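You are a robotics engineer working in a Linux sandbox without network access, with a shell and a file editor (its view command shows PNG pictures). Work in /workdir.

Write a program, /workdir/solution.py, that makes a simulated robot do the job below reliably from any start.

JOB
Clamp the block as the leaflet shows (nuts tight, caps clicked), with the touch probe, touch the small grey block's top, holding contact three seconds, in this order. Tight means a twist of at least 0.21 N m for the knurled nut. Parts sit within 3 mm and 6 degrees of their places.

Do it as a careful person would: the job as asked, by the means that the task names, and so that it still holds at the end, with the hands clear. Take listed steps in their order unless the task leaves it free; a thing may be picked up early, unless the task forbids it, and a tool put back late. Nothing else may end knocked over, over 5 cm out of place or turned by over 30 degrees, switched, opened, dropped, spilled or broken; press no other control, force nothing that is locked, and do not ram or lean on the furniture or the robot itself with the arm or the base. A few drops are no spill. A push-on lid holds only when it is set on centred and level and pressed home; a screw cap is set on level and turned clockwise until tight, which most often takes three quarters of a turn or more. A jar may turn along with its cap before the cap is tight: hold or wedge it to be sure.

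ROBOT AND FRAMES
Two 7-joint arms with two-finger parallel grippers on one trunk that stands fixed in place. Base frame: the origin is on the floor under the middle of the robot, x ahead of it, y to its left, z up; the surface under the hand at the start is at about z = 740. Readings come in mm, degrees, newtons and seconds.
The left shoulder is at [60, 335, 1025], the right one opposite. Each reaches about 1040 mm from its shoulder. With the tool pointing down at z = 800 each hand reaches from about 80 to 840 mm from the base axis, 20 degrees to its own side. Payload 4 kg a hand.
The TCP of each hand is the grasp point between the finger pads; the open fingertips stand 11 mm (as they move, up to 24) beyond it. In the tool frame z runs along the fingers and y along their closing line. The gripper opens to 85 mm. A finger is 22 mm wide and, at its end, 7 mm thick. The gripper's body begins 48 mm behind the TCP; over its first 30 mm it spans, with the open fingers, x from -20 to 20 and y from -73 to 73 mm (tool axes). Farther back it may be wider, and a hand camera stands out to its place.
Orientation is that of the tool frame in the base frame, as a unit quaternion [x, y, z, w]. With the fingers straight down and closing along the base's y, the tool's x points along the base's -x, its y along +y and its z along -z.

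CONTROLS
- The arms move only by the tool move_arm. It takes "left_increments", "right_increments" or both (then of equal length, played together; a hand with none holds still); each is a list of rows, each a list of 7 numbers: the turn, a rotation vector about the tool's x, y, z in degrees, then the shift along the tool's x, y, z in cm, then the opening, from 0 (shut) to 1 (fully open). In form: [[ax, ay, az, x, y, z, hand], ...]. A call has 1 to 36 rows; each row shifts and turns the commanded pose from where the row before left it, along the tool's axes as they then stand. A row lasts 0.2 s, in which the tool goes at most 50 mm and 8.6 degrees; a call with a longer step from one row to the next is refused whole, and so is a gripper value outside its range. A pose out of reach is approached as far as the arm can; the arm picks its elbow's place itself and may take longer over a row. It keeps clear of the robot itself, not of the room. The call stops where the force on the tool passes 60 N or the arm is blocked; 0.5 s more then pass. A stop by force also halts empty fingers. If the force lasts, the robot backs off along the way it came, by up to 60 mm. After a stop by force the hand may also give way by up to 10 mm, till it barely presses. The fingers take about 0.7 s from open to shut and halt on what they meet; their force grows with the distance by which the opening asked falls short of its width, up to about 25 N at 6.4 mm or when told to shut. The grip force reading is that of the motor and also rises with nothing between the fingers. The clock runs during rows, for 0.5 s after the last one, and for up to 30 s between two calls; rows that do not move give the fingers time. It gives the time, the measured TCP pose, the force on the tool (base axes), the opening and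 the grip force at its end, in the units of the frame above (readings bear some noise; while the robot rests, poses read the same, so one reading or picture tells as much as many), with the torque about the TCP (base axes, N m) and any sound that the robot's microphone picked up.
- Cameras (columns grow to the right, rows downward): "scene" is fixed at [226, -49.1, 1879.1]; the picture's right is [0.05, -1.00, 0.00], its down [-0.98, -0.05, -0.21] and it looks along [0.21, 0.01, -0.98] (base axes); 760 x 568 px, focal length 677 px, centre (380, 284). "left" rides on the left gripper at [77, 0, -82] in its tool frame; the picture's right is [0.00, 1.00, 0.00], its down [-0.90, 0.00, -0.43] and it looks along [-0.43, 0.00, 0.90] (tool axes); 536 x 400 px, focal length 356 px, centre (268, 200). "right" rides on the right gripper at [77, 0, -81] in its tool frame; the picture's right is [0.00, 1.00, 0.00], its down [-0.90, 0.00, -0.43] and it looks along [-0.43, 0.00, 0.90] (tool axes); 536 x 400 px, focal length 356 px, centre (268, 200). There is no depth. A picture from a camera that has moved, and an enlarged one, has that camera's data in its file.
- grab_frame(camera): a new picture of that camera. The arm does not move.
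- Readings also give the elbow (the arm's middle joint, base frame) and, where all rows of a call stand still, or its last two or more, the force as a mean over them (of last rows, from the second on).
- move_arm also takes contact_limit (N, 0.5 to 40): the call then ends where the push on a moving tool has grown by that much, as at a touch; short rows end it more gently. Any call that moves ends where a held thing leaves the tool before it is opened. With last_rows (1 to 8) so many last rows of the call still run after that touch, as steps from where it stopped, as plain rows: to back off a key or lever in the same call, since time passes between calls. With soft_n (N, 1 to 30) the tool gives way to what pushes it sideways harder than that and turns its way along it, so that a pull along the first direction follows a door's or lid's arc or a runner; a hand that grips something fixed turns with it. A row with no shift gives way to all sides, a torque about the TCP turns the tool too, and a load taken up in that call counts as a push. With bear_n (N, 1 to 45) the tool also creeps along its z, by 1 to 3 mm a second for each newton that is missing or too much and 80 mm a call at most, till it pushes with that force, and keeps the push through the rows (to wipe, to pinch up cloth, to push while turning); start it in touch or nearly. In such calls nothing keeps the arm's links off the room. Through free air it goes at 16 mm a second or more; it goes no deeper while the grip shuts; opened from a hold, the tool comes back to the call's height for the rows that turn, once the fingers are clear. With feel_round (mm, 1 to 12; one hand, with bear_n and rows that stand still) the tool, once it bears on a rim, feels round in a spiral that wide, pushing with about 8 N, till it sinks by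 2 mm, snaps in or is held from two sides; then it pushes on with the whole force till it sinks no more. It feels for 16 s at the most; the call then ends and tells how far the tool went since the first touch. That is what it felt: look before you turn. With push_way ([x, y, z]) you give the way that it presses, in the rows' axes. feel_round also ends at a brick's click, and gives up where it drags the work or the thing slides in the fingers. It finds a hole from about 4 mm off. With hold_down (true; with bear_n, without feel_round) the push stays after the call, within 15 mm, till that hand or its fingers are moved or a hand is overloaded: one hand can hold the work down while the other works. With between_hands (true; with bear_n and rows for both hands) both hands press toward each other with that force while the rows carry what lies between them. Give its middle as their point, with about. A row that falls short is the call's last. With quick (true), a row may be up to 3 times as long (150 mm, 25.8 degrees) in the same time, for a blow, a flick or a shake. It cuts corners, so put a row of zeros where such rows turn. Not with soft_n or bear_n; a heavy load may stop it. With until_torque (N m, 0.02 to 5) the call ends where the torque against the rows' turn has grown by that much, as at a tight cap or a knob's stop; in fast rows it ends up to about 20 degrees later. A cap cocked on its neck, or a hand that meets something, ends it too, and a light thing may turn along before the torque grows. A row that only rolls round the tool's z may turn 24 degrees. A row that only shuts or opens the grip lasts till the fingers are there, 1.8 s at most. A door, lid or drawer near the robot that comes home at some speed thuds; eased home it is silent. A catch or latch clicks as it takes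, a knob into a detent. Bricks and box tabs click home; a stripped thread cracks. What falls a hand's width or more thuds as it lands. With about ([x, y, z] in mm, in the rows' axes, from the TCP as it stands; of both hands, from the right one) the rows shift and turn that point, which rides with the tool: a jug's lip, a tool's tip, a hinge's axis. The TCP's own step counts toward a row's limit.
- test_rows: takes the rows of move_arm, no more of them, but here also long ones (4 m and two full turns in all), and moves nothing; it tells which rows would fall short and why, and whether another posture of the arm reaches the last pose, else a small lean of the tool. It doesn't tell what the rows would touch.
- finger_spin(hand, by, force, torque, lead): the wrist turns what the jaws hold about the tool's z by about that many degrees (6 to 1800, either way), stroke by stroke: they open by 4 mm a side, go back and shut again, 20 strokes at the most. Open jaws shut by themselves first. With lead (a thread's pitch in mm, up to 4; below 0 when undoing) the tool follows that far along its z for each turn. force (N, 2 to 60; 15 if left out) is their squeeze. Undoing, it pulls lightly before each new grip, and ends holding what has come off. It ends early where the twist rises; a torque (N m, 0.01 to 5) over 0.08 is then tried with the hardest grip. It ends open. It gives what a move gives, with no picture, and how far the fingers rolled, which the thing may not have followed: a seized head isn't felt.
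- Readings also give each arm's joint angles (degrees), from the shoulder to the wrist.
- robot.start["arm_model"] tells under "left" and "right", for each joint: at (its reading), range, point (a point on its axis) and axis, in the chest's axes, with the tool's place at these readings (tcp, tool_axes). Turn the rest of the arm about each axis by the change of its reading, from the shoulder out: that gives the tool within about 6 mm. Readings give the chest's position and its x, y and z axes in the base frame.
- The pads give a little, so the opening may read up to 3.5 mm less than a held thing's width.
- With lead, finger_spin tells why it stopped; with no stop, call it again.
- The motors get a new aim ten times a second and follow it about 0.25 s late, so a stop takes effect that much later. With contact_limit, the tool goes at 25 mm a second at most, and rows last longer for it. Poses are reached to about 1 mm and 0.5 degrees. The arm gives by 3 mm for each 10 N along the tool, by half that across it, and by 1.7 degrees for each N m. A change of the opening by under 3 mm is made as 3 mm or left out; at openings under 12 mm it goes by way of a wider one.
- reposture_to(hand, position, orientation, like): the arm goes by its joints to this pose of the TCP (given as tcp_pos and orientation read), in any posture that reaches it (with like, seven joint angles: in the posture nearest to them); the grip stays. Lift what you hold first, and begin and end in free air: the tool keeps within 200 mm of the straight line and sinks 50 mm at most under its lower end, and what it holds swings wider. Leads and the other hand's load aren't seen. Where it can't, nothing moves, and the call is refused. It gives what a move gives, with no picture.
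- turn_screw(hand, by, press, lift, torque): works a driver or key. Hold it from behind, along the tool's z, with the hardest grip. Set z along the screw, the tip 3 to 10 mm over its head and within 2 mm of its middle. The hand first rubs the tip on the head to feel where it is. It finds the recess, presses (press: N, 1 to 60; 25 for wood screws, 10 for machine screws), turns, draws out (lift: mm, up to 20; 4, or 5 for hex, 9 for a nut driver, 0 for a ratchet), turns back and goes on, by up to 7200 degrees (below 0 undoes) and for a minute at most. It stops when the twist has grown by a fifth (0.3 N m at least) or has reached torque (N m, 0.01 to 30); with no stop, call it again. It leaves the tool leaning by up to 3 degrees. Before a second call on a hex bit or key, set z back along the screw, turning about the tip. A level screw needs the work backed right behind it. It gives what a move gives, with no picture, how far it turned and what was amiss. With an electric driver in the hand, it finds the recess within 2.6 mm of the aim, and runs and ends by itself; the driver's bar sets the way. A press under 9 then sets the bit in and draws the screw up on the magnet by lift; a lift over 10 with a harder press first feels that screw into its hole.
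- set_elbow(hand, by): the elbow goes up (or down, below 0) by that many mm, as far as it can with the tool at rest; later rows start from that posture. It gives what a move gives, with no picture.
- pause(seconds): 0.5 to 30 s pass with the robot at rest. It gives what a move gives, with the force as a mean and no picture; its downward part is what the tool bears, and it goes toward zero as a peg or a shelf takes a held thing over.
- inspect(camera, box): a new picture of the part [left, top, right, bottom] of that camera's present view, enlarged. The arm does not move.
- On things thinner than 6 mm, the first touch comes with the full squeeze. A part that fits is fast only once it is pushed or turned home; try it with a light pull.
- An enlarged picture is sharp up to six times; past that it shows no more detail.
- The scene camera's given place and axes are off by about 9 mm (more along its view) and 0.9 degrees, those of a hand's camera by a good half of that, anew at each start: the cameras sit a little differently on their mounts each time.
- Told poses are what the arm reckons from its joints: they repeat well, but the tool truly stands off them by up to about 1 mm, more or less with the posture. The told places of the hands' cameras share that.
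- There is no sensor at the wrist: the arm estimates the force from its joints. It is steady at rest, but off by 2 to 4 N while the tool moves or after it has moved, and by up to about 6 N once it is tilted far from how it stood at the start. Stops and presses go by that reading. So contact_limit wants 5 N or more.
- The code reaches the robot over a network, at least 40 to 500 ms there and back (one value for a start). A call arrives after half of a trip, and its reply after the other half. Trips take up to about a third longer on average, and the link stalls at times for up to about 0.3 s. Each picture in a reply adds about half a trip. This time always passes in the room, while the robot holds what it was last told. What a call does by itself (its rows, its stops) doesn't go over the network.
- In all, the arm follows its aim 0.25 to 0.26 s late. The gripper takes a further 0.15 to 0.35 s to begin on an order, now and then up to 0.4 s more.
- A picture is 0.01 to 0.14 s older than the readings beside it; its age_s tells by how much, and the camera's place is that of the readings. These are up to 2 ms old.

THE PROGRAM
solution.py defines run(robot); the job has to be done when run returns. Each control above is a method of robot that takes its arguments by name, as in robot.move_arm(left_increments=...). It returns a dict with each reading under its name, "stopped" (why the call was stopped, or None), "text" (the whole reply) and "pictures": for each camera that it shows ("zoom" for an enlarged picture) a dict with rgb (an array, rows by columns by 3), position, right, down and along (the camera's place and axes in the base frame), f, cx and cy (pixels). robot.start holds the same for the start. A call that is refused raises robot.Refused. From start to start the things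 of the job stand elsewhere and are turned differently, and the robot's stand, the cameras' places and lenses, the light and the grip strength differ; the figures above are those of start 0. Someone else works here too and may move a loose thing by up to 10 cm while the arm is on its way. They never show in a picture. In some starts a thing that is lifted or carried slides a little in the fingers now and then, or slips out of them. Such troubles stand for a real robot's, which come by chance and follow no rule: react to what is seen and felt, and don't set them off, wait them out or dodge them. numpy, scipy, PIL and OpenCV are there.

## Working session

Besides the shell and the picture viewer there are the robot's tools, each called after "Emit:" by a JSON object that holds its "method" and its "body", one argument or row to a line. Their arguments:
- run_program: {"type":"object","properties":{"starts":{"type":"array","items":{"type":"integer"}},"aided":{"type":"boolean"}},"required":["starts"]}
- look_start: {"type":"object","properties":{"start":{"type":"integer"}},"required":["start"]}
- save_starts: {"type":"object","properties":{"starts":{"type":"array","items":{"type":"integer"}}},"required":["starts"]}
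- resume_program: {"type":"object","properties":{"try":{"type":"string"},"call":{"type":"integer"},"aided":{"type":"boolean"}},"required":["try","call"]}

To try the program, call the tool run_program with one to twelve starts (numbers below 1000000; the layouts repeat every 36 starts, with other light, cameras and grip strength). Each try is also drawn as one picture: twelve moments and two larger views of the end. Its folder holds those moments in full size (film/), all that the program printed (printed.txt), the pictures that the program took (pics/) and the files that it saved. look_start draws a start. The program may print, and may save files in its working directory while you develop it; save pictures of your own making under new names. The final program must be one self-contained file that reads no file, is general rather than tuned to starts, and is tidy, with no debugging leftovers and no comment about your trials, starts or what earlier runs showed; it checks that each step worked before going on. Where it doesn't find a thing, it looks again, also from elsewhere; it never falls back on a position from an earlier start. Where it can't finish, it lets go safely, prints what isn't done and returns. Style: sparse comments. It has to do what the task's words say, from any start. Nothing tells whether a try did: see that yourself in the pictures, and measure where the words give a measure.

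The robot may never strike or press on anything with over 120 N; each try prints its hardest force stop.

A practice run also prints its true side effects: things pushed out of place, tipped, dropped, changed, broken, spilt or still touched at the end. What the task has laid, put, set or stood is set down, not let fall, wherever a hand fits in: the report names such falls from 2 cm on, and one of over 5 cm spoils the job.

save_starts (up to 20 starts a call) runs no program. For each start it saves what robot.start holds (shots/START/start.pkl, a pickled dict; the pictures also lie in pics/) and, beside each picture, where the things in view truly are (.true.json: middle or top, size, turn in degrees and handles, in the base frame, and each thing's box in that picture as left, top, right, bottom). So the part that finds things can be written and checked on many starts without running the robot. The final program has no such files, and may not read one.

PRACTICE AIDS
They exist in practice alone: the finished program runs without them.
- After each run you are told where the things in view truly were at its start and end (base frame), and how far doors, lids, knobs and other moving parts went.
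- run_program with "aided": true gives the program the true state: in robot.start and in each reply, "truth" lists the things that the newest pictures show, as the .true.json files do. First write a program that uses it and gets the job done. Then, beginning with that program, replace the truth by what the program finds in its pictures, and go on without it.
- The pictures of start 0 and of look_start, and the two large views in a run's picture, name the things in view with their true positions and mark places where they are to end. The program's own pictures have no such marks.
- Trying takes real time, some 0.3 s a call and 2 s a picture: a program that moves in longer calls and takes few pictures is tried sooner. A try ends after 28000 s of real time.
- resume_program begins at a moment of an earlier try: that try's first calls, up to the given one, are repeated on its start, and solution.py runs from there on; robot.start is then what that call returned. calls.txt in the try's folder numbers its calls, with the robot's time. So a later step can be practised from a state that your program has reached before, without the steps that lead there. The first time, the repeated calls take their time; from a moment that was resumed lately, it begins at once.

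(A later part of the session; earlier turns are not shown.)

```bash
cd /workdir; cat src/a_geom.py src/b_shapes.py src/g_hand.py src/h_arm.py
```

```text
"""Builds the clamping fixture from its leaflet, then touches the block with the probe.

Lengths are in mm and angles in degrees. A pose is a 4 x 4 matrix in the base frame.
"""
import copy
import itertools
from collections import namedtuple
from functools import cached_property, lru_cache

import cv2
import numpy as np
from scipy import ndimage
from scipy.optimize import least_squares
from scipy.spatial import ConvexHull
from scipy.spatial.transform import Rotation

X, Y, Z = np.eye(3)
SIDES = ("left", "right")


def unit(v):
    return v / max(np.linalg.norm(v), 1e-12)


def turn(axis, degrees):
    x, y, z = unit(np.asarray(axis, float))
    k = np.array([[0, -z, y], [z, 0, -x], [-y, x, 0]])
    a = np.radians(degrees)
    return np.eye(3) + np.sin(a) * k + (1 - np.cos(a)) * k @ k


def from_rotvec(degrees):
    return turn(degrees, np.linalg.norm(degrees))


def to_rotvec(rot):
    v = np.array([rot[2, 1] - rot[1, 2], rot[0, 2] - rot[2, 0], rot[1, 0] - rot[0, 1]]) / 2
    cos = (np.trace(rot) - 1) / 2
    if cos < -0.9:
        return Rotation.from_matrix(rot).as_rotvec(degrees=True)
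    return unit(v) * np.degrees(np.arctan2(np.linalg.norm(v), cos))


def angle(a, b):
    return np.degrees(np.arccos(np.clip(unit(a) @ unit(b), -1, 1)))


def swing(a, b):
    """The shortest rotation that takes direction a to direction b."""
    axis = np.cross(a, b)
    if np.linalg.norm(axis) < 1e-9:
        axis = np.cross(a, X if abs(unit(a)[0]) < 0.9 else Y)
    return turn(axis, angle(a, b))


def pose(position=(0, 0, 0), rot=np.eye(3)):
    m = np.eye(4)
    m[:3, :3], m[:3, 3] = rot, position
    return m


def inverse(m):
    return pose(-m[:3, :3].T @ m[:3, 3], m[:3, :3].T)


def apply(m, points):
    return np.asarray(points, float) @ m[:3, :3].T + m[:3, 3]


def shifted(m, by):
    return pose(m[:3, 3] + by, m[:3, :3])


def nudge(six):
    return pose(six[:3], from_rotvec(np.asarray(six[3:6])))


def blend(a, b, share):
    rot = from_rotvec(share * to_rotvec(b[:3, :3] @ a[:3, :3].T)) @ a[:3, :3]
    return pose(a[:3, 3] + share * (b[:3, 3] - a[:3, 3]), rot)


def apart(a, b):
    return np.linalg.norm(a[:3, 3] - b[:3, 3]), np.linalg.norm(to_rotvec(a[:3, :3] @ b[:3, :3].T))


def heading(v):
    return np.degrees(np.arctan2(v[1], v[0]))


def wrap(degrees, period=360):
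    return (degrees + period / 2) % period - period / 2


def circle(count):
    a = np.arange(count) * 2 * np.pi / count
    return np.c_[np.cos(a), np.sin(a), np.zeros(count)]


def downward(yaw):
    """Fingers straight down; yaw is the heading of the side that carries the camera."""
    return turn(Z, yaw) @ np.diag([1.0, -1.0, -1.0])



# ---------------------------------------------------------------- shapes

class Piece:
    """A convex solid of one colour."""

    def __init__(self, colour, corners):
        self.colour, self.corners = colour, corners
        self.hull = ConvexHull(corners)
        self.planes = np.unique(self.hull.equations.round(5), axis=0)

    def edge_samples(self, spacing):
        """Rows of point, direction, the normals on both sides and length."""
        rows = []
        for i, neighbours in enumerate(self.hull.neighbors):
            for k, j in enumerate(neighbours):
                one, other = self.hull.equations[[i, j], :3]
                if j > i and one @ other < 0.9999:
                    a, b = self.corners[np.delete(self.hull.simplices[i], k)]
                    length = np.linalg.norm(b - a)
                    count = max(1, round(length / spacing))
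                    rows += [np.r_[a + (b - a) * (n + 0.5) / count, (b - a) / length, one, other, length / count]
                             for n in range(count)]
        return np.array(rows)

    def face_samples(self, spacing):
        """Rows of point and normal, spread evenly over the surface."""
        a, b, c = self.corners[self.hull.simplices].transpose(1, 0, 2)
        total = np.cumsum(np.linalg.norm(np.cross(b - a, c - a), axis=1) / 2)
        face = np.searchsorted(total, np.arange(spacing ** 2 / 2, total[-1], spacing ** 2))
        shares = np.arange(1, len(face) + 1)[:, None] * [0.7549, 0.5698] % 1
        shares = np.where(shares.sum(1, keepdims=True) > 1, 1 - shares, shares)
        points = a[face] + shares[:, :1] * (b - a)[face] + shares[:, 1:] * (c - a)[face]
        return np.c_[points, self.hull.equations[face, :3]]

    def blocks(self, points, eye):
        """Which of the lines from points to eye pass through the piece."""
        outside = points @ self.planes[:, :3].T + self.planes[:, 3] + 0.02
        rate = (eye - points) @ self.planes[:, :3].T + 1e-9
        share = -outside / rate
        return np.where(rate < 0, share, 0).max(1) < np.where(rate > 0, share, 1).min(1)


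def lathe(colour, *profile, at=(0, 0, 0), sides=24):
    """A round piece from pairs of height and radius."""
    return Piece(colour, np.concatenate([circle(sides) * radius + Z * z + at for z, radius in profile]))


def box(colour, x, y, z):
    return Piece(colour, np.array(list(itertools.product(x, y, z)), float))


def prism(colour, section, y):
    """A piece whose section in x and z is drawn out along y."""
    return Piece(colour, np.array([(x, side, z) for x, z in section for side in y], float))


def mouth(z, radius, at=(0, 0, 0)):
    """The opening of a bore, as a film on the face at height z."""
    return lathe(None, (z - 0.06, radius), (z + 0.06, radius), at=at, sides=16)


class Shape:
    """A kind of thing, as it stands when it is assembled; turns is its symmetry about z (0 if round)."""

    def __init__(self, name, pieces, turns=0, spacing=3.0):
        self.name, self.pieces, self.turns, self.spacing = name, pieces, turns, spacing
        self.solids = [piece for piece in pieces if piece.colour]
        self.corners = np.concatenate([piece.corners for piece in self.solids])
        self.middle = (self.corners.min(0) + self.corners.max(0)) / 2
        self.radius = np.linalg.norm(self.corners - self.middle, axis=1).max()
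        self.height = self.corners[:, 2].max()
        self.colours = list(dict.fromkeys(piece.colour for piece in self.solids))

    @cached_property
    def edges(self):
        return np.concatenate([piece.edge_samples(self.spacing) for piece in self.pieces])

    @cached_property
    def faces(self):
        rows = [piece.face_samples(1.3 * self.spacing) for piece in self.solids]
        return np.concatenate([np.c_[r, np.full(len(r), self.colours.index(piece.colour))]
                               for r, piece in zip(rows, self.solids)])

    def distance(self, points):
        """About how far points are outside the shape; below 0 inside."""
        return np.min([(points @ piece.planes[:, :3].T + piece.planes[:, 3]).max(1) for piece in self.solids], 0)

    def blocks(self, points, eye):
        return np.any([piece.blocks(points, eye) for piece in self.pieces], 0)

    def seen_from(self, eye):
        """The edge samples that an eye sees, each with a weight, and the face samples."""
        sight = eye - self.edges[:, :3]
        one, other = self.edges[:, 6:9], self.edges[:, 9:12]
        fronts = (np.sum(sight * one, 1) > 0).astype(int) + (np.sum(sight * other, 1) > 0)
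        bend = 1 - np.sum(one * other, 1)
        edges = np.c_[self.edges, np.where(fronts == 1, 1, np.minimum(bend, 0.8))]
        edges = edges[((fronts == 1) | ((fronts == 2) & (bend > 0.2))) & (edges[:, 12] > 0.3)]
        faces = self.faces[np.sum((eye - self.faces[:, :3]) * self.faces[:, 3:6], 1) > 0]
        if len(self.pieces) > 1:
            clear = ~self.blocks(np.r_[edges[:, :3], faces[:, :3]], eye)
            edges, faces = edges[clear[:len(edges)]], faces[clear[len(edges):]]
        return edges, faces

    @lru_cache(maxsize=20000)
    def seen_along(self, direction):
        """As seen_from, for a rounded direction."""
        return self.seen_from(self.middle + 400 * unit(np.array(direction) + [0.01, 0.02, 0.03]))


class Thing:
    """A shape at a pose; match (up to 1) and score tell how well the pictures bear it out.

    failed lists the closing lines with which a hand did not get hold of it.
    """

    def __init__(self, shape, where):
        self.shape, self.pose, self.match, self.score = shape, where, 1.0, 0.0
        self.examined, self.failed = False, []

    @cached_property
    def middle(self):
        return apply(self.pose, self.shape.middle)

    @property
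    def corners(self):
        return apply(self.pose, self.shape.corners)

    @property
    def tilt(self):
        return angle(self.pose[:3, 2], Z)

    def moved(self, by):
        thing = Thing(self.shape, shifted(self.pose, by))
        thing.match, thing.score = self.match, self.score
        return thing

    def distance(self, point):
        return self.shape.distance(apply(inverse(self.pose), point)[None])[0]

    def blocks(self, points, eye):
        back = inverse(self.pose)
        return self.shape.blocks(apply(back, points), apply(back, eye))


BENCH_Z = 740.0
PLATE_THICKNESS = 18.0
PITCH = 35.0
HOLE_RADIUS = 5.3
HOLES = np.array([(i * PITCH, j * PITCH, 0) for i in range(-2, 3) for j in range(-3, 4) if (i, abs(j)) != (0, 2)])
STUD_HEIGHT = 58.0
STEM_LENGTH = 15.0
RACK_HOLES = [(-73, y, 0) for y in (-69, -23, 23, 69)] + [(-27, y, 0) for y in (-69, -23)]
RACK_PEGS = [(21, y, 0) for y in (-69, -23, 23, 69)] + [(-27, y, 0) for y in (23, 69)]

PLATE = Shape("fixture plate", [box("steel", (-90, 90), (-125, 125), (-PLATE_THICKNESS, 0)),
                                box("steel", (-12, 12), (-147, 147), (-PLATE_THICKNESS, -10))], 2, 12)
HOLE = Shape("hole", [lathe("black", (-0.1, HOLE_RADIUS), (0, HOLE_RADIUS), sides=12)])
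STUD = Shape("stud", [lathe("steel", (0, 4), (STUD_HEIGHT - 0.9, 4), (STUD_HEIGHT, 3.1), sides=16)], 0, 4)
RACK = Shape("parts rack", [box("grey", (-88, 88), (-86, 86), (0, 18))]
             + [mouth(18, HOLE_RADIUS, at) for at in RACK_HOLES], 1, 12)
PEG = Shape("peg", [lathe("steel", (0, 3.5), (16, 3.5), sides=8)])
BOSS = Shape("boss", [lathe("steel", (0, 7.5), (7, 7.5), sides=12)])
RAILS = Shape("rail rack", [box("grey", (-72, 72), (-64, 64), (0, 4))]
              + [box("grey", (-68, 68), (y - 3.5, y + 3.5), (4, 12)) for y in (-20, 20)], 2, 10)
HOLDER = Shape("probe holder", [lathe("grey", (0, 30), (6.5, 30)), lathe("grey", (6.5, 19), (54, 19)), mouth(54, 14)], 0, 7)
CAN = Shape("can", [lathe("pale", (0, 28), (96, 28)), mouth(96, 24)], 0, 7)

PIN = Shape("locating pin", [lathe("black", (0, 4), (1.1, 5), (STEM_LENGTH, 5)),
                             lathe("black", (STEM_LENGTH, 8), (35, 8), (41, 6))])
POST = Shape("heel post", [lathe("red", (0, 3.7), (1.3, 5), (STEM_LENGTH, 5)),
                           lathe("red", (STEM_LENGTH, 9), (15.5, 9.5), (26.2, 9.5), (26.7, 9))])
BUSH = Shape("brass bush", [lathe("brass", (0, 8.3), (0.5, 8.8), (10.9, 8.8), (11.4, 8.3)), mouth(0, 5), mouth(11.4, 5)])
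WASHER = Shape("washer", [lathe("steel", (0, 10.9), (0.4, 11.3), (3.6, 11.3), (4, 10.9)), mouth(0, 5), mouth(4, 5)])
NUT = Shape("knurled nut", [lathe("black", (0, 8.7), (6, 8.7)), lathe("black", (6, 15.2), (15.4, 15.2), (16, 14.6)),
                            mouth(0, 5.1), mouth(16, 5.1)], 0, 4)
CAP = Shape("spatter cap", [lathe("yellow", (0, 8), (13, 8), (16, 5)), mouth(0, 6)])
STRAP = Shape("strap clamp", [prism("blue", [(-46, 0), (-46, 11.8), (14, 11.8), (32, 3.8), (32, 0)], (-11, 11)),
                              mouth(0, 4.9), mouth(11.8, 4.9)], 1, 5)
COPPER = Shape("copper plate", [box("copper", (-60, 60), (-26, 26), (0, 6))], 2, 7)
BLOCK = Shape("grey block", [box("grey", (-60, 60), (-25.8, 25.8), (0, 6)), box("grey", (-20, 20), (-10, 10), (6, 40)),
                             box("grey", (-13.4, 13.4), (-7.3, 7.3), (40, 54)), box("grey", (-20, 20), (-10, 10), (54, 62))], 2, 7)
PROBE = Shape("touch probe", [lathe("copper", (0, 1.8), (24.5, 12), (30, 12)), lathe("black", (30, 12.7), (98, 12.7)),
                              box("yellow", (-12.6, 12.6), (-16.6, 16.6), (98, 122.4))], 2, 6)


# ---------------------------------------------------------------- the gripper

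CAMERA_TILT = 25.55
MOUNT = pose((77.0, 0.0, -81.4), turn(Y, -CAMERA_TILT) @ turn(Z, 90))
FULL_GAP = 85.0
EMPTY_GAP = 3.0
PAD_WIDTH = 22.0


def fingertip(gap):
    """How far the fingertips stand beyond the TCP at this opening."""
    return 24.4 - 57.15 + np.sqrt(57.15 ** 2 - (gap / 2 - 5.2) ** 2)


def finger_pieces(gap):
    tip, pieces = fingertip(gap), []
    pad = [(0, 0, 11), (7, 0, 11), (11, 7, 11), (13.5, 24, 11), (14, 38, 11), (0, 38, 11)]
    link = [(0, 37, 14), (15, 36, 14), (28, 43, 19.5), (33, 52, 19.5), (0, 50, 19.5)]
    for side in (-1, 1):
        for section, extra in ((pad, []), (link, [(max(65, 59 + gap / 6), -62, 19.5), (20, -62, 19.5)])):
            rows = [(gap / 2 + out, tip - back, half) for out, back, half in section] + extra
            pieces.append(Piece("black", np.array([(x * half, side * y, z) for y, z, half in rows for x in (-1, 1)])))
    return pieces


@lru_cache(maxsize=None)
def fingers(gap):
    return Shape("fingers", finger_pieces(gap), spacing=2.3)


HAND_BODY = Shape("hand", [
    box("black", (-20, 20), (-73, 73), (-85, -62)), box("black", (-20, 20), (-40, 40), (-105, -47)),
    box("black", (-57, -20), (-20, 20), (-118, -81)), lathe("black", (-150, 40), (-90, 40), sides=12),
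    prism("black", [(30, -118), (66, -93), (88, -81), (98, -103), (75, -118)], (-24, 24)),
    box("black", (30, 78), (-46, 46), (-168, -136)), lathe("black", (-340, 60), (-150, 50), sides=12)], spacing=7)


# ---------------------------------------------------------------- arms

class Mishap(Exception):
    """A step did not go as meant; the work can go on from a new look."""


class Chain:
    """An arm as shoulder, elbow and wrist, with the elbow straight up.

    Its angles are the wrist's bearing, the bends of shoulder and elbow, and the wrist's twist, bend and roll.
    """

    def __init__(self, start, side):
        model = start["arm_model"][side]
        shoulder, elbow, wrist = np.array(model["point"])[[1, 3, 5]]
        links = np.array([elbow - shoulder, wrist - elbow, model["tcp"] - wrist])
        axes = np.array(model["axis"])
        self.shoulder = apply(pose(start["chest position"], np.array(start["chest axes"]).T), shoulder)
        self.upper, self.fore, self.hand = np.linalg.norm(links, axis=1)
        self.signs = np.sign([axes[0, 2], 1, 1, axes[4] @ links[1], 1, axes[6] @ links[2]])

    def angles(self, tools):
        tools = np.reshape(tools, (-1, 4, 4))
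        wrist = tools[:, :3, 3] - self.hand * tools[:, :3, 2] - self.shoulder
        reach, bearing = np.linalg.norm(wrist, axis=1), np.arctan2(wrist[:, 1], wrist[:, 0])
        bend = np.arccos(np.clip((reach ** 2 - self.upper ** 2 - self.fore ** 2) / (2 * self.upper * self.fore), -1, 1))
        lean = np.arccos(wrist[:, 2] / reach) - np.arctan2(self.fore * np.sin(bend), self.upper + self.fore * np.cos(bend))
        rot = Rotation.from_euler("ZY", np.c_[bearing, lean + bend]).inv().as_matrix() @ tools[:, :3, :3]
        return np.degrees(np.c_[bearing, lean, bend, np.arctan2(rot[:, 1, 2], rot[:, 0, 2]),
                                np.arccos(np.clip(rot[:, 2, 2], -1, 1)), np.arctan2(-rot[:, 2, 1], rot[:, 2, 0])])

    def joints(self, tool):
        return np.insert(self.angles(tool)[0] * self.signs, 2, 0)

    def strain(self, tools):
        """How awkward each pose is for the arm; infinite where it is out of reach."""
        angles, inward = self.angles(tools), -np.sign(self.shoulder[1])
        elbow, twist, bend, roll = np.abs(angles[:, 2:]).T
        across = inward * np.reshape(tools, (-1, 4, 4))[:, 1, 3]
        within = ((inward * angles[:, 0] < 80) & (elbow > 13) & (elbow < 135) & (twist < 115) & (bend > 12) & (bend < 108)
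                  & (roll < 152) & (across < 240))
        return np.where(within, 2 * ramp(elbow, 35, 13) + 2 * ramp(bend, 30, 12) + ramp(twist, 45, 115)
                        + (roll / 120) ** 2 + 3 * ramp(across, 80, 240), np.inf)

    @staticmethod
    def turning(first, last, shares):
        """The tool's rotations on the way between two sets of angles."""
        a = first + np.outer(shares, last - first)
        rot = Rotation.from_euler("ZY", np.c_[a[:, 0], a[:, 1] + a[:, 2]], degrees=True)
        return (rot * Rotation.from_euler("ZYZ", a[:, 3:] + [0, 0, 180], degrees=True)).as_matrix()


def waypoints(start, targets, step, degrees):
    path = [start]
    for target in targets:
        origin = path[-1]
        distance, rotation = apart(origin, target)
        count = max(1, int(np.ceil(max(distance / step, rotation / degrees))))
        path += [blend(origin, target, (i + 1) / count) for i in range(count)]
    return path


def looking(point, distance, yaw=0.0, lean=0.0):
    """The tool pose whose camera sees point from that distance, leaning toward the heading yaw."""
    rot = turn(Z, yaw) @ turn(Y, lean - CAMERA_TILT) @ downward(0) @ MOUNT[:3, :3]
    return pose(point - distance * rot[:, 2], rot) @ inverse(MOUNT)


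class Arm:
    """One arm with its hand camera. Its poses are given in the frame that its pictures agree on."""

    def __init__(self, robot, side):
        self.robot, self.side = robot, side
        self.sign = 1 if side == "left" else -1
        self.chain = Chain(robot.start, side)
        self.lens = robot.start["pictures"][side]
        self.fix, self.shift, self.offsets = np.eye(4), np.zeros(3), []
        self.mat = mat_tone(self.lens["rgb"])
        self.read(robot.start)
        self.resync()
        self.opening = min(self.gap, FULL_GAP)
        self.settled, self.missed, self.load, self.heard = True, (0, 0), None, ""

    def read(self, reply):
        def get(name):
            return np.array(reply[f"{self.side}_{name}"], float)
        self.reply = reply
        self.told = pose(get("tcp_pos"), Rotation.from_quat(get("orientation")).as_matrix())
        self.force, self.torque, self.gap = get("contact_force"), get("ft_torque"), float(get("finger_gap"))

    def send(self, control, **options):
        """Runs a control; returns why it was stopped, or None."""
        try:
            self.read(getattr(self.robot, control)(**options))
        except self.robot.Refused as refusal:
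            raise Mishap(f"{control} was refused: {refusal}")
        self.heard += "".join(line for line in self.reply["text"].splitlines() if line.startswith("heard"))
        return self.reply["stopped"]

    def call(self, control, **options):
        """Runs a control that leaves the arm wherever it ends."""
        stopped = self.send(control, hand=self.side, **options)
        self.resync()
        return stopped

    def bearing(self, seconds):
        """The mean upward force on the tool over a time at rest."""
        self.send("pause", seconds=seconds)
        return self.force[2]

    def angles(self):
        """The chain's angles, with the wrist's roll counted as far as it is truly wound."""
        angles, roll = self.chain.angles(self.aim)[0], self.reply[f"{self.side}_joint angles"][6] * self.chain.signs[5]
        return np.r_[angles[:5], roll + wrap(angles[5] - roll)]

    @property
    def offset(self):
        return self.shift + (np.mean(self.offsets[-30:], 0) if self.offsets else 0)

    @property
    def now(self):
        return shifted(self.told, self.offset)

    @property
    def aim(self):
        return shifted(self.told_aim, self.offset)

    def resync(self):
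        self.told_aim = self.told.copy()

    def down(self):
        """Straight down, in the tool's axes."""
        return (-Z @ self.now[:3, :3]).tolist()

    def on_track(self):
        return self.missed[0] < 6 and self.missed[1] < 1.5

    def glide(self, *targets, step=45.0, degrees=8.0, gap=None, rest=0, **options):
        """Moves in straight lines through targets; returns why it was stopped, or None."""
        if gap is not None:
            self.opening = float(np.clip(gap, 0, FULL_GAP))
        path = waypoints(self.aim, targets or [self.aim], step, degrees)
        path += [path[-1]] * rest
        steps = [inverse(a) @ b for a, b in zip(path, path[1:])]
        rows = [[*map(float, to_rotvec(m[:3, :3])), *map(float, m[:3, 3] / 10), self.opening / FULL_GAP] for m in steps]
        self.settled = rest > 0 or not targets
        for first in range(0, len(rows), 36):
            stopped = self.send("move_arm", **{f"{self.side}_increments": rows[first:first + 36]}, **options)
            self.told_aim = shifted(path[min(first + 36, len(rows))], -self.offset)
            if self.load and (self.gap < EMPTY_GAP or "left the tool" in (stopped or "")):
                self.resync()
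                raise Mishap(f"{self.load.shape.name}: slipped out of the hand")
            if stopped:
                self.resync()
                return stopped
        if "bear_n" in options:
            self.resync()
        elif rest and not options:
            self.missed = apart(self.told, self.told_aim)
            self.told_aim = blend(self.told_aim, self.told, 0.7 if self.on_track() else 1.0)
        return None

    def reposture(self, target):
        told = shifted(target, -self.offset)
        self.call("reposture_to", position=told[:3, 3].tolist(), like=self.chain.joints(target).tolist(),
                  orientation=Rotation.from_matrix(told[:3, :3]).as_quat().tolist())
        self.settled = False

    def camera(self):
        """A blank view from the hand's camera, for telling what would be seen where."""
        told = shifted(self.now, -self.shift) @ MOUNT
        blank = dict(self.lens, position=told[:3, 3], right=told[:3, 0], down=told[:3, 1], along=told[:3, 2])
        return View(blank, self.fix, self.shift)

    def look(self, point=None, radius=0.0):
        """A picture from the hand's camera, enlarged round point if one is given."""
        if not self.settled:
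            self.glide()
        if point is None:
            picture = self.robot.grab_frame(camera=self.side)["pictures"][self.side]
        else:
            whole = self.camera()
            half = np.clip(radius * whole.scale(point) / whole.size[1], 1 / 12, 0.5) * whole.size
            middle = np.clip(whole.project(point), half, whole.size - half)
            box = [int(round(v)) for v in (*(middle - half), *(middle + half))]
            picture = self.robot.inspect(camera=self.side, box=box)["pictures"]["zoom"]
        view = View(picture)
        view.gap = self.gap
        self.offsets.append((view.told @ inverse(MOUNT))[:3, 3] - self.told[:3, 3])
        return self.adopt(view)

    def adopt(self, view):
        """Gives a view what is known of this camera, and masks the fingers in it."""
        view.correct(self.fix, self.shift)
        view.mat = self.mat
        view.free[:] = 1
        strike([view], [Thing(fingers(round(view.gap, 1)), shifted(view.told @ inverse(MOUNT), self.shift))], 3)
        return view
```

```bash
cd /workdir; cat src/j_plan.py
```

```text
# ---------------------------------------------------------------- grips and plans

BANDS = {PIN: (15, 35, 16), POST: (15.5, 26.2, 19), BUSH: (0.5, 10.9, 17.6), WASHER: (0.4, 3.6, 22.6),
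         NUT: (6, 15.4, 30.4), CAP: (0, 13, 16), PROBE: (48, 72, 25.4)}
LYING = {BLOCK: [turn(X, 105.8), turn(Y, 125.5)], STRAP: [turn(Y, -90), turn(X, 90), turn(X, 180)], COPPER: [], WASHER: []}
MARGINS = ((1, 5.0), (2.5, 2.0), (6, 0.0))
HOP_COST = 10.0
TRAVEL_Z = BENCH_Z + 80

Grip = namedtuple("Grip", "tool width cost firm", defaults=[0.0, True])
Hold = namedtuple("Hold", "cost tool opening rise")
Hop = namedtuple("Hop", "cost arm grip start pick end place")
NO_HOP = Hop(np.inf, *[None] * 6)


def grip_at(point, depth, width, tilt=0, yaw=0, cost=0.0, roll=0, aside=0):
    """A way to hold a shape: the pads close on point, which lies depth behind their tips and aside of their middle."""
    rot = turn(Z, yaw) @ turn(X, roll) @ turn(Y, tilt) @ downward(0)
    return Grip(pose(point + rot @ (aside, 0, depth - fingertip(width)), rot), width, cost + abs(aside) / 12)


def round_grips(shape):
    """Grips across the round part of a shape; they cost less the more of it lies well inside the pads."""
    low, high, width = BANDS[shape]
    axis = np.linspace(low, high, 20)[:, None] * Z
    for tilt, depth, aside in itertools.product(range(-165, 181, 15), np.arange(-4, 11) * 1.2, range(-9, 10, 3)):
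        grip = grip_at(axis.mean(0), depth, width, tilt, aside=aside)
        x, _, z = apply(inverse(grip.tool), axis).T
        inside = np.minimum(PAD_WIDTH / 2 - np.abs(x), fingertip(width) - z)
        contact = np.mean(inside > 0) * (high - low)
        if shape is PROBE and (depth < 8 or np.abs(apply(inverse(grip.tool), shape.pieces[-1].corners)[:, 0]).min() < 23):
            continue
        if contact > min(5, 0.75 * (high - low)) and inside.max() > 2.5:
            yield grip._replace(cost=grip.cost + 0.4 * max(min(high - low, 14) - contact, 0) + 1.3 * max(6 - inside.max(), 0))


def flat_grips(shape, width, points, depths, tilts, yaws, roll=0):
    """Grips on two opposite faces, where the pads bear well enough and the hand is clear of the shape."""
    surface = np.concatenate([piece.face_samples(1.2)[:, :3] for piece in shape.solids])
    hand = np.r_[fingers(width + 5).edges[:, :3], BODY_POINTS[BODY_POINTS[:, 2] > -125]]
    for point, depth, tilt, yaw in itertools.product(points, depths, tilts, yaws):
        grip = grip_at(point, depth, width, tilt, yaw, roll=roll)
        x, y, z = apply(inverse(grip.tool), surface).T
        under = (np.abs(x) < PAD_WIDTH / 2) & (z < fingertip(width))
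        area = 1.2 ** 2 * min(np.sum(under & (np.abs(y - side * width / 2) < 0.15)) for side in (-1, 1))
        if area > 25 and shape.distance(apply(grip.tool, hand)).min() > 1.5:
            yield grip._replace(cost=4 + width / 8 + 2.5 * shape.radius / area + np.linalg.norm(point - shape.middle) / 8)


@lru_cache(maxsize=None)
def grips(shape):
    if shape in BANDS:
        return list(round_grips(shape))
    if shape is COPPER:
        return [grip_at((x, 0, 6), 5, 52, cost=abs(x) / 8) for x in range(-30, 31, 10)]
    steep = [tilt for tilt in range(-165, 181, 15) if abs(tilt) > 30]
    if shape is STRAP:
        points, depths = [np.array([x, 0, 5.9]) for x in (-28, -12, 0)], (-3.5, 0, 3.5)
        return [*(grip_at((x, 0, 11.8), 9.8 - abs(tilt) / 7, 22, tilt, yaw, abs(x + 4) / 8 + abs(tilt) / 10)
                  for x in (-28, -16, -4, 8) for tilt in range(-30, 31, 15) for yaw in (0, 180)),
                *flat_grips(shape, 22, points, depths, steep, (0, 180)),
                *flat_grips(shape, 12, points, depths, range(0, 360, 15), (0, 180), 90),
                *flat_grips(shape, 78, [np.array([-7, 0, 2])], (2,), (0, 90, 180, 270), (90, 270))]
    return [grip for yaw, width in ((0, 20), (90, 40))
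            for grip in (*(grip_at(58 * Z, 27, width, tilt, yaw, yaw / 30) for tilt in range(-30, 31, 15)),
                         *flat_grips(shape, width, (24 * Z, 32 * Z, 40 * Z), (6, 12), steep, (yaw,)))]


def pinches(part):
    """Ways to take a part between the pads as it happens to lie; they cost less where the pads meet it squarely."""
    surface = np.concatenate([piece.face_samples(part.shape.radius / 12) for piece in part.shape.solids])
    for yaw, tilt, depth, aside in itertools.product(range(0, 360, 10), range(-40, 41, 20), range(-9, 7, 3), (0, -6, 6)):
        across = turn(Z, yaw) @ Y
        extent = (part.corners - part.middle) @ across
        width = min(round(np.ptp(extent)), 70)
        grip = grip_at(part.middle + across * (extent.min() + extent.max()) / 2, depth, width, tilt, yaw, aside=aside)
        tool = inverse(part.pose) @ grip.tool
        x, y, z = apply(inverse(tool), surface[:, :3]).T
        under = (np.abs(x) < PAD_WIDTH / 2 - 1.5) & (z < fingertip(width) - 2)
        if width < 70 and under.sum() > 8:
            y, facing = y[under], surface[under, 3:] @ tool[:3, 1]
            square = min(facing[y > y.max() - 1].max(), -facing[y < y.min() + 1].min())
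            if square > 0.75:
                yield Grip(tool, width, grip.cost + width / 6 + (6 - depth) / 2 + 40 * (1 - square), False)


def presses(part):
    """Ways to set the shut fingertips on a part's top."""
    top = Relief([part], Grid(part.middle[:2] - 90, part.middle[:2] + 90, 1.0))
    for yaw, tilt, off in itertools.product(range(0, 360, 15), (0, -20, 20), np.r_[[0 * Z], 3 * circle(8), 6 * circle(8)]):
        tool = grip_at(part.middle + off, 0, 0, tilt, yaw).tool
        tool = shifted(tool, -top.above(apply(tool, finger_points(0))) * Z)
        yield Grip(inverse(part.pose) @ tool, 0, np.linalg.norm(off) / 3 + abs(tilt) / 10, False)


@lru_cache(maxsize=None)
def symmetries(shape):
    """The motions that leave a shape as it was, as far as a grip can tell."""
    count = 24 if shape in BANDS else shape.turns
    rolls = [pose(rot=turn(Z, 360 * k / count)) for k in range(count)]
    flip = pose(shape.height * Z, turn(Y, 180))
    return np.array(rolls + [flip @ roll for roll in rolls if shape in (BUSH, WASHER)])


@lru_cache(maxsize=None)
def finger_points(width):
    """Points on the fingers as they close on that width from a little wider."""
    closed, opened = (fingers(gap).edges[:, :3] for gap in (width, width + 5))
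    points = np.r_[closed[closed[:, 2] > fingertip(width) - 8], opened + (fingertip(width) - fingertip(width + 5)) * Z]
    near = points[:, 2] > fingertip(width) - 14
    return np.r_[points[near], points[~near][::2]]


BODY_POINTS = np.r_[HAND_BODY.edges[:, :3], HAND_BODY.faces[:, :3]]
BODY_POINTS = np.r_[BODY_POINTS[BODY_POINTS[:, 2] > -125], BODY_POINTS[BODY_POINTS[:, 2] <= -125][::4]]


def placed(tools, points):
    """The points at each of several poses."""
    return points @ tools[:, :3, :3].transpose(0, 2, 1) + tools[:, None, :3, 3]


def squared(thing):
    """The pose of a round thing rolled so that its y is level."""
    if thing.shape not in BANDS:
        return thing.pose
    axis = thing.pose[:3, 2]
    y = unit(np.cross(Z, axis)) if abs(axis[2]) < 0.9999 else unit(np.cross(axis, X))
    return pose(thing.pose[:3, 3], np.c_[np.cross(y, axis), y, axis])


class Stance:
    """A part at rest, with the cost of each way to hold it there.

    It may be let go up to drop mm higher where the fingers lack room; with plumb only a straight, centred grip will do.
    ways gives grips and poses of the part in place of its shape's own grips and symmetries.
    """

    def __init__(self, thing, bench, arms, but=(), drop=1.0, plumb=False, ways=None):
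        self.thing, self.drop = thing, drop
        self.grips, self.poses = ways or (grips(thing.shape), squared(thing) @ symmetries(thing.shape))
        tools = self.poses @ np.array([grip.tool for grip in self.grips])[:, None]
        tilt = np.degrees(np.arccos(np.clip(-tools[..., 2, 2], -1, 1)))
        slant = np.degrees(np.arcsin(np.clip(np.abs(tools[..., 2, 1]), 0, 1)))
        off = np.linalg.norm((tools[..., :3, 3] - thing.middle)[..., :2], axis=-1)
        usable = (tilt < 3) & (off < 1) if plumb else (tilt < 67) & (slant < 32)
        tools, raised = tools[usable], tools[usable]
        raised[:, 2, 3] = np.maximum(raised[:, 2, 3] + 60, TRAVEL_Z + 45)
        again = sum(4.0 * (np.abs(tools[:, :3, 1] @ line) > 0.9) for line in thing.failed)
        self.costs = {arm: np.full(usable.shape, np.inf) for arm in arms}
        for arm in arms if usable.any() else []:
            strain = np.maximum(arm.chain.strain(tools), arm.chain.strain(raised))
            self.costs[arm][usable] = strain + (tilt[usable] / 25) ** 2 + slant[usable] / 6 + again
        self.bench, self.but, self.rooms = bench, but, {}

    @cached_property
    def reliefs(self):
        fine, coarse = (self.bench.relief(self.thing.middle, reach, step, self.but) for reach, step in ((130, 1.0), (400, 4.0)))
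        return [fine.widened(margin) for margin, _ in MARGINS], coarse.widened(8)

    def room(self, index):
        """For each roll of a grip: the cost of tight room, the room beside the fingers and the height to let go at."""
        if index not in self.rooms:
            fine, coarse = self.reliefs
            rolls = np.nonzero(np.isfinite(np.min([cost[index] for cost in self.costs.values()], 0)))[0]
            tools = self.poses[rolls] @ self.grips[index].tool
            pads = placed(tools, finger_points(self.grips[index].width))
            body = 7 - coarse.above(placed(tools, BODY_POINTS))
            table = np.full((len(self.poses), 3), np.inf)
            for relief, (margin, cost) in zip(fine, MARGINS):
                spare = relief.above(pads)
                rise = np.maximum(np.maximum(0.8 - spare, body), 0)
                cost = np.where(rise <= self.drop, cost + 0.7 * rise + ramp(spare, 2.0, 0.8), np.inf)
                better = cost < table[rolls, 0]
                table[rolls[better]] = np.c_[cost, np.full(len(cost), margin), rise][better]
            self.rooms[index] = table
        return self.rooms[index]

    def hold(self, arm, index):
        room = self.room(index)
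        roll = np.argmin(self.costs[arm][index] + room[:, 0])
        return Hold(self.costs[arm][index, roll] + room[roll, 0], self.poses[roll] @ self.grips[index].tool,
                    self.grips[index].width + 4 + 1.2 * room[roll, 1], room[roll, 2])


def best_hop(start, end, limit=np.inf):
    """The easiest way for one hand to take a part from one stance to another."""
    bounds = [(bound + start.grips[index].cost + HOP_COST, arm, index) for arm in start.costs
              for index, bound in enumerate(start.costs[arm].min(1) + end.costs[arm].min(1)) if bound < np.inf]
    best = NO_HOP
    for bound, arm, index in sorted(bounds, key=lambda entry: entry[0]):
        if bound >= min(best.cost, limit):
            break
        pick = start.hold(arm, index)
        if pick.cost < np.inf:
            place, grip = end.hold(arm, index), start.grips[index]
            cost = pick.cost + place.cost + grip.cost + HOP_COST
            if cost < best.cost:
                best = Hop(cost, arm, grip, start.thing, pick, end.thing, place)
    return best


def resting(shape, spot, rot):
    where = pose(rot=rot)
    thing = Thing(shape, where)
    return Thing(shape, shifted(where, np.r_[spot - thing.middle[:2], BENCH_Z - thing.corners[:, 2].min()]))


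def rests(bench, arms, part):
    """Other stances for a part, on free places of the bench."""
    shape = part.shape
    upright = range(0, 360 // shape.turns, 45) if shape.turns else [0]
    ways = [turn(Z, yaw) for yaw in upright if shape is not PROBE]
    if shape in BANDS or part.tilt > 40:
        ways += [turn(Z, yaw) @ rot for rot in LYING.get(shape, [turn(Y, 90)]) for yaw in range(0, 360, 45)]
    things = [resting(shape, spot, rot) for spot in bench.free_spots(part) for rot in ways]
    return [Stance(thing, bench, arms, [part], 6.0 if shape in (POST, BUSH, WASHER, NUT, CAP) else 1.0) for thing in things
            if np.linalg.norm(thing.middle - part.middle) > 20 or turned(shape, thing.pose, part.pose) > 25]


def rests_as_held(bench, arms, part, ways):
    """Stances for a part on free places of the bench, tilted as it is, for the given grips."""
    stances = []
    for spot in bench.free_spots(part):
        things = [resting(part.shape, spot, turn(Z, yaw) @ part.pose[:3, :3]) for yaw in range(0, 360, 30)]
        stances.append(Stance(things[0], bench, arms, [part], 15.0, ways=(ways, np.array([thing.pose for thing in things]))))
    return stances


def slides(bench, part, gain):
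    """Places that a part can be slid to, where it gains that much in room and nearness to the middle; the best first."""
    relief = bench.relief(part.middle, 180, 1.0, [part])
    room = ndimage.distance_transform_edt(relief.heights < part.corners[:, 2].min() + 2.5)

    def worth(thing):
        nearest = room[tuple(relief.grid.cell(thing.corners).astype(int).T)].min()
        return min(nearest, 25) - 0.1 * np.linalg.norm(thing.middle - bench.hub) - 0.3 * max(relief.under(thing), 0)
    floor, ends = min(relief.under(part), 0) - 1.5, []
    for way in circle(24):
        track = list(itertools.takewhile(lambda thing: relief.under(thing) > floor, (part.moved(way * far) for far in range(4, 45, 4))))
        ends += track[2:][-1:]
    return sorted((end for end in ends if worth(end) > worth(part) + gain), key=worth, reverse=True)


def goal(hop):
    """The pose in which a hop leaves its part."""
    return hop.place.tool @ inverse(hop.pick.tool) @ hop.start.pose


def cheapest(hops):
    return min(hops, key=lambda hop: hop.cost, default=NO_HOP)


def plan(bench, arms, part, end, limit):
    """The first hop of the easiest way to bring a part to a stance, with the cost of the whole way, if that is under limit."""
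    start = Stance(part, bench, arms, [part])
    best = best_hop(start, end, limit)
    limit = min(limit, best.cost)
    vias = rests(bench, arms, part) if limit > 2 * HOP_COST + 2 else []
    firsts = [best_hop(start, via, limit - HOP_COST) for via in vias]
    lasts = [best_hop(via, end, limit - HOP_COST) for via in vias]
    pairs = itertools.product(zip(vias, firsts), zip(vias, lasts))
    for (one, first), (other, last) in sorted(pairs, key=lambda pair: pair[0][1].cost + pair[1][1].cost + HOP_COST * (pair[0][0] is not pair[1][0])):
        cost = first.cost + last.cost
        if one is not other:
            cost += best_hop(one, other, limit - cost).cost if cost + HOP_COST < limit else np.inf
        if cost < limit:
            best, limit = first._replace(cost=cost), cost
    return best
```

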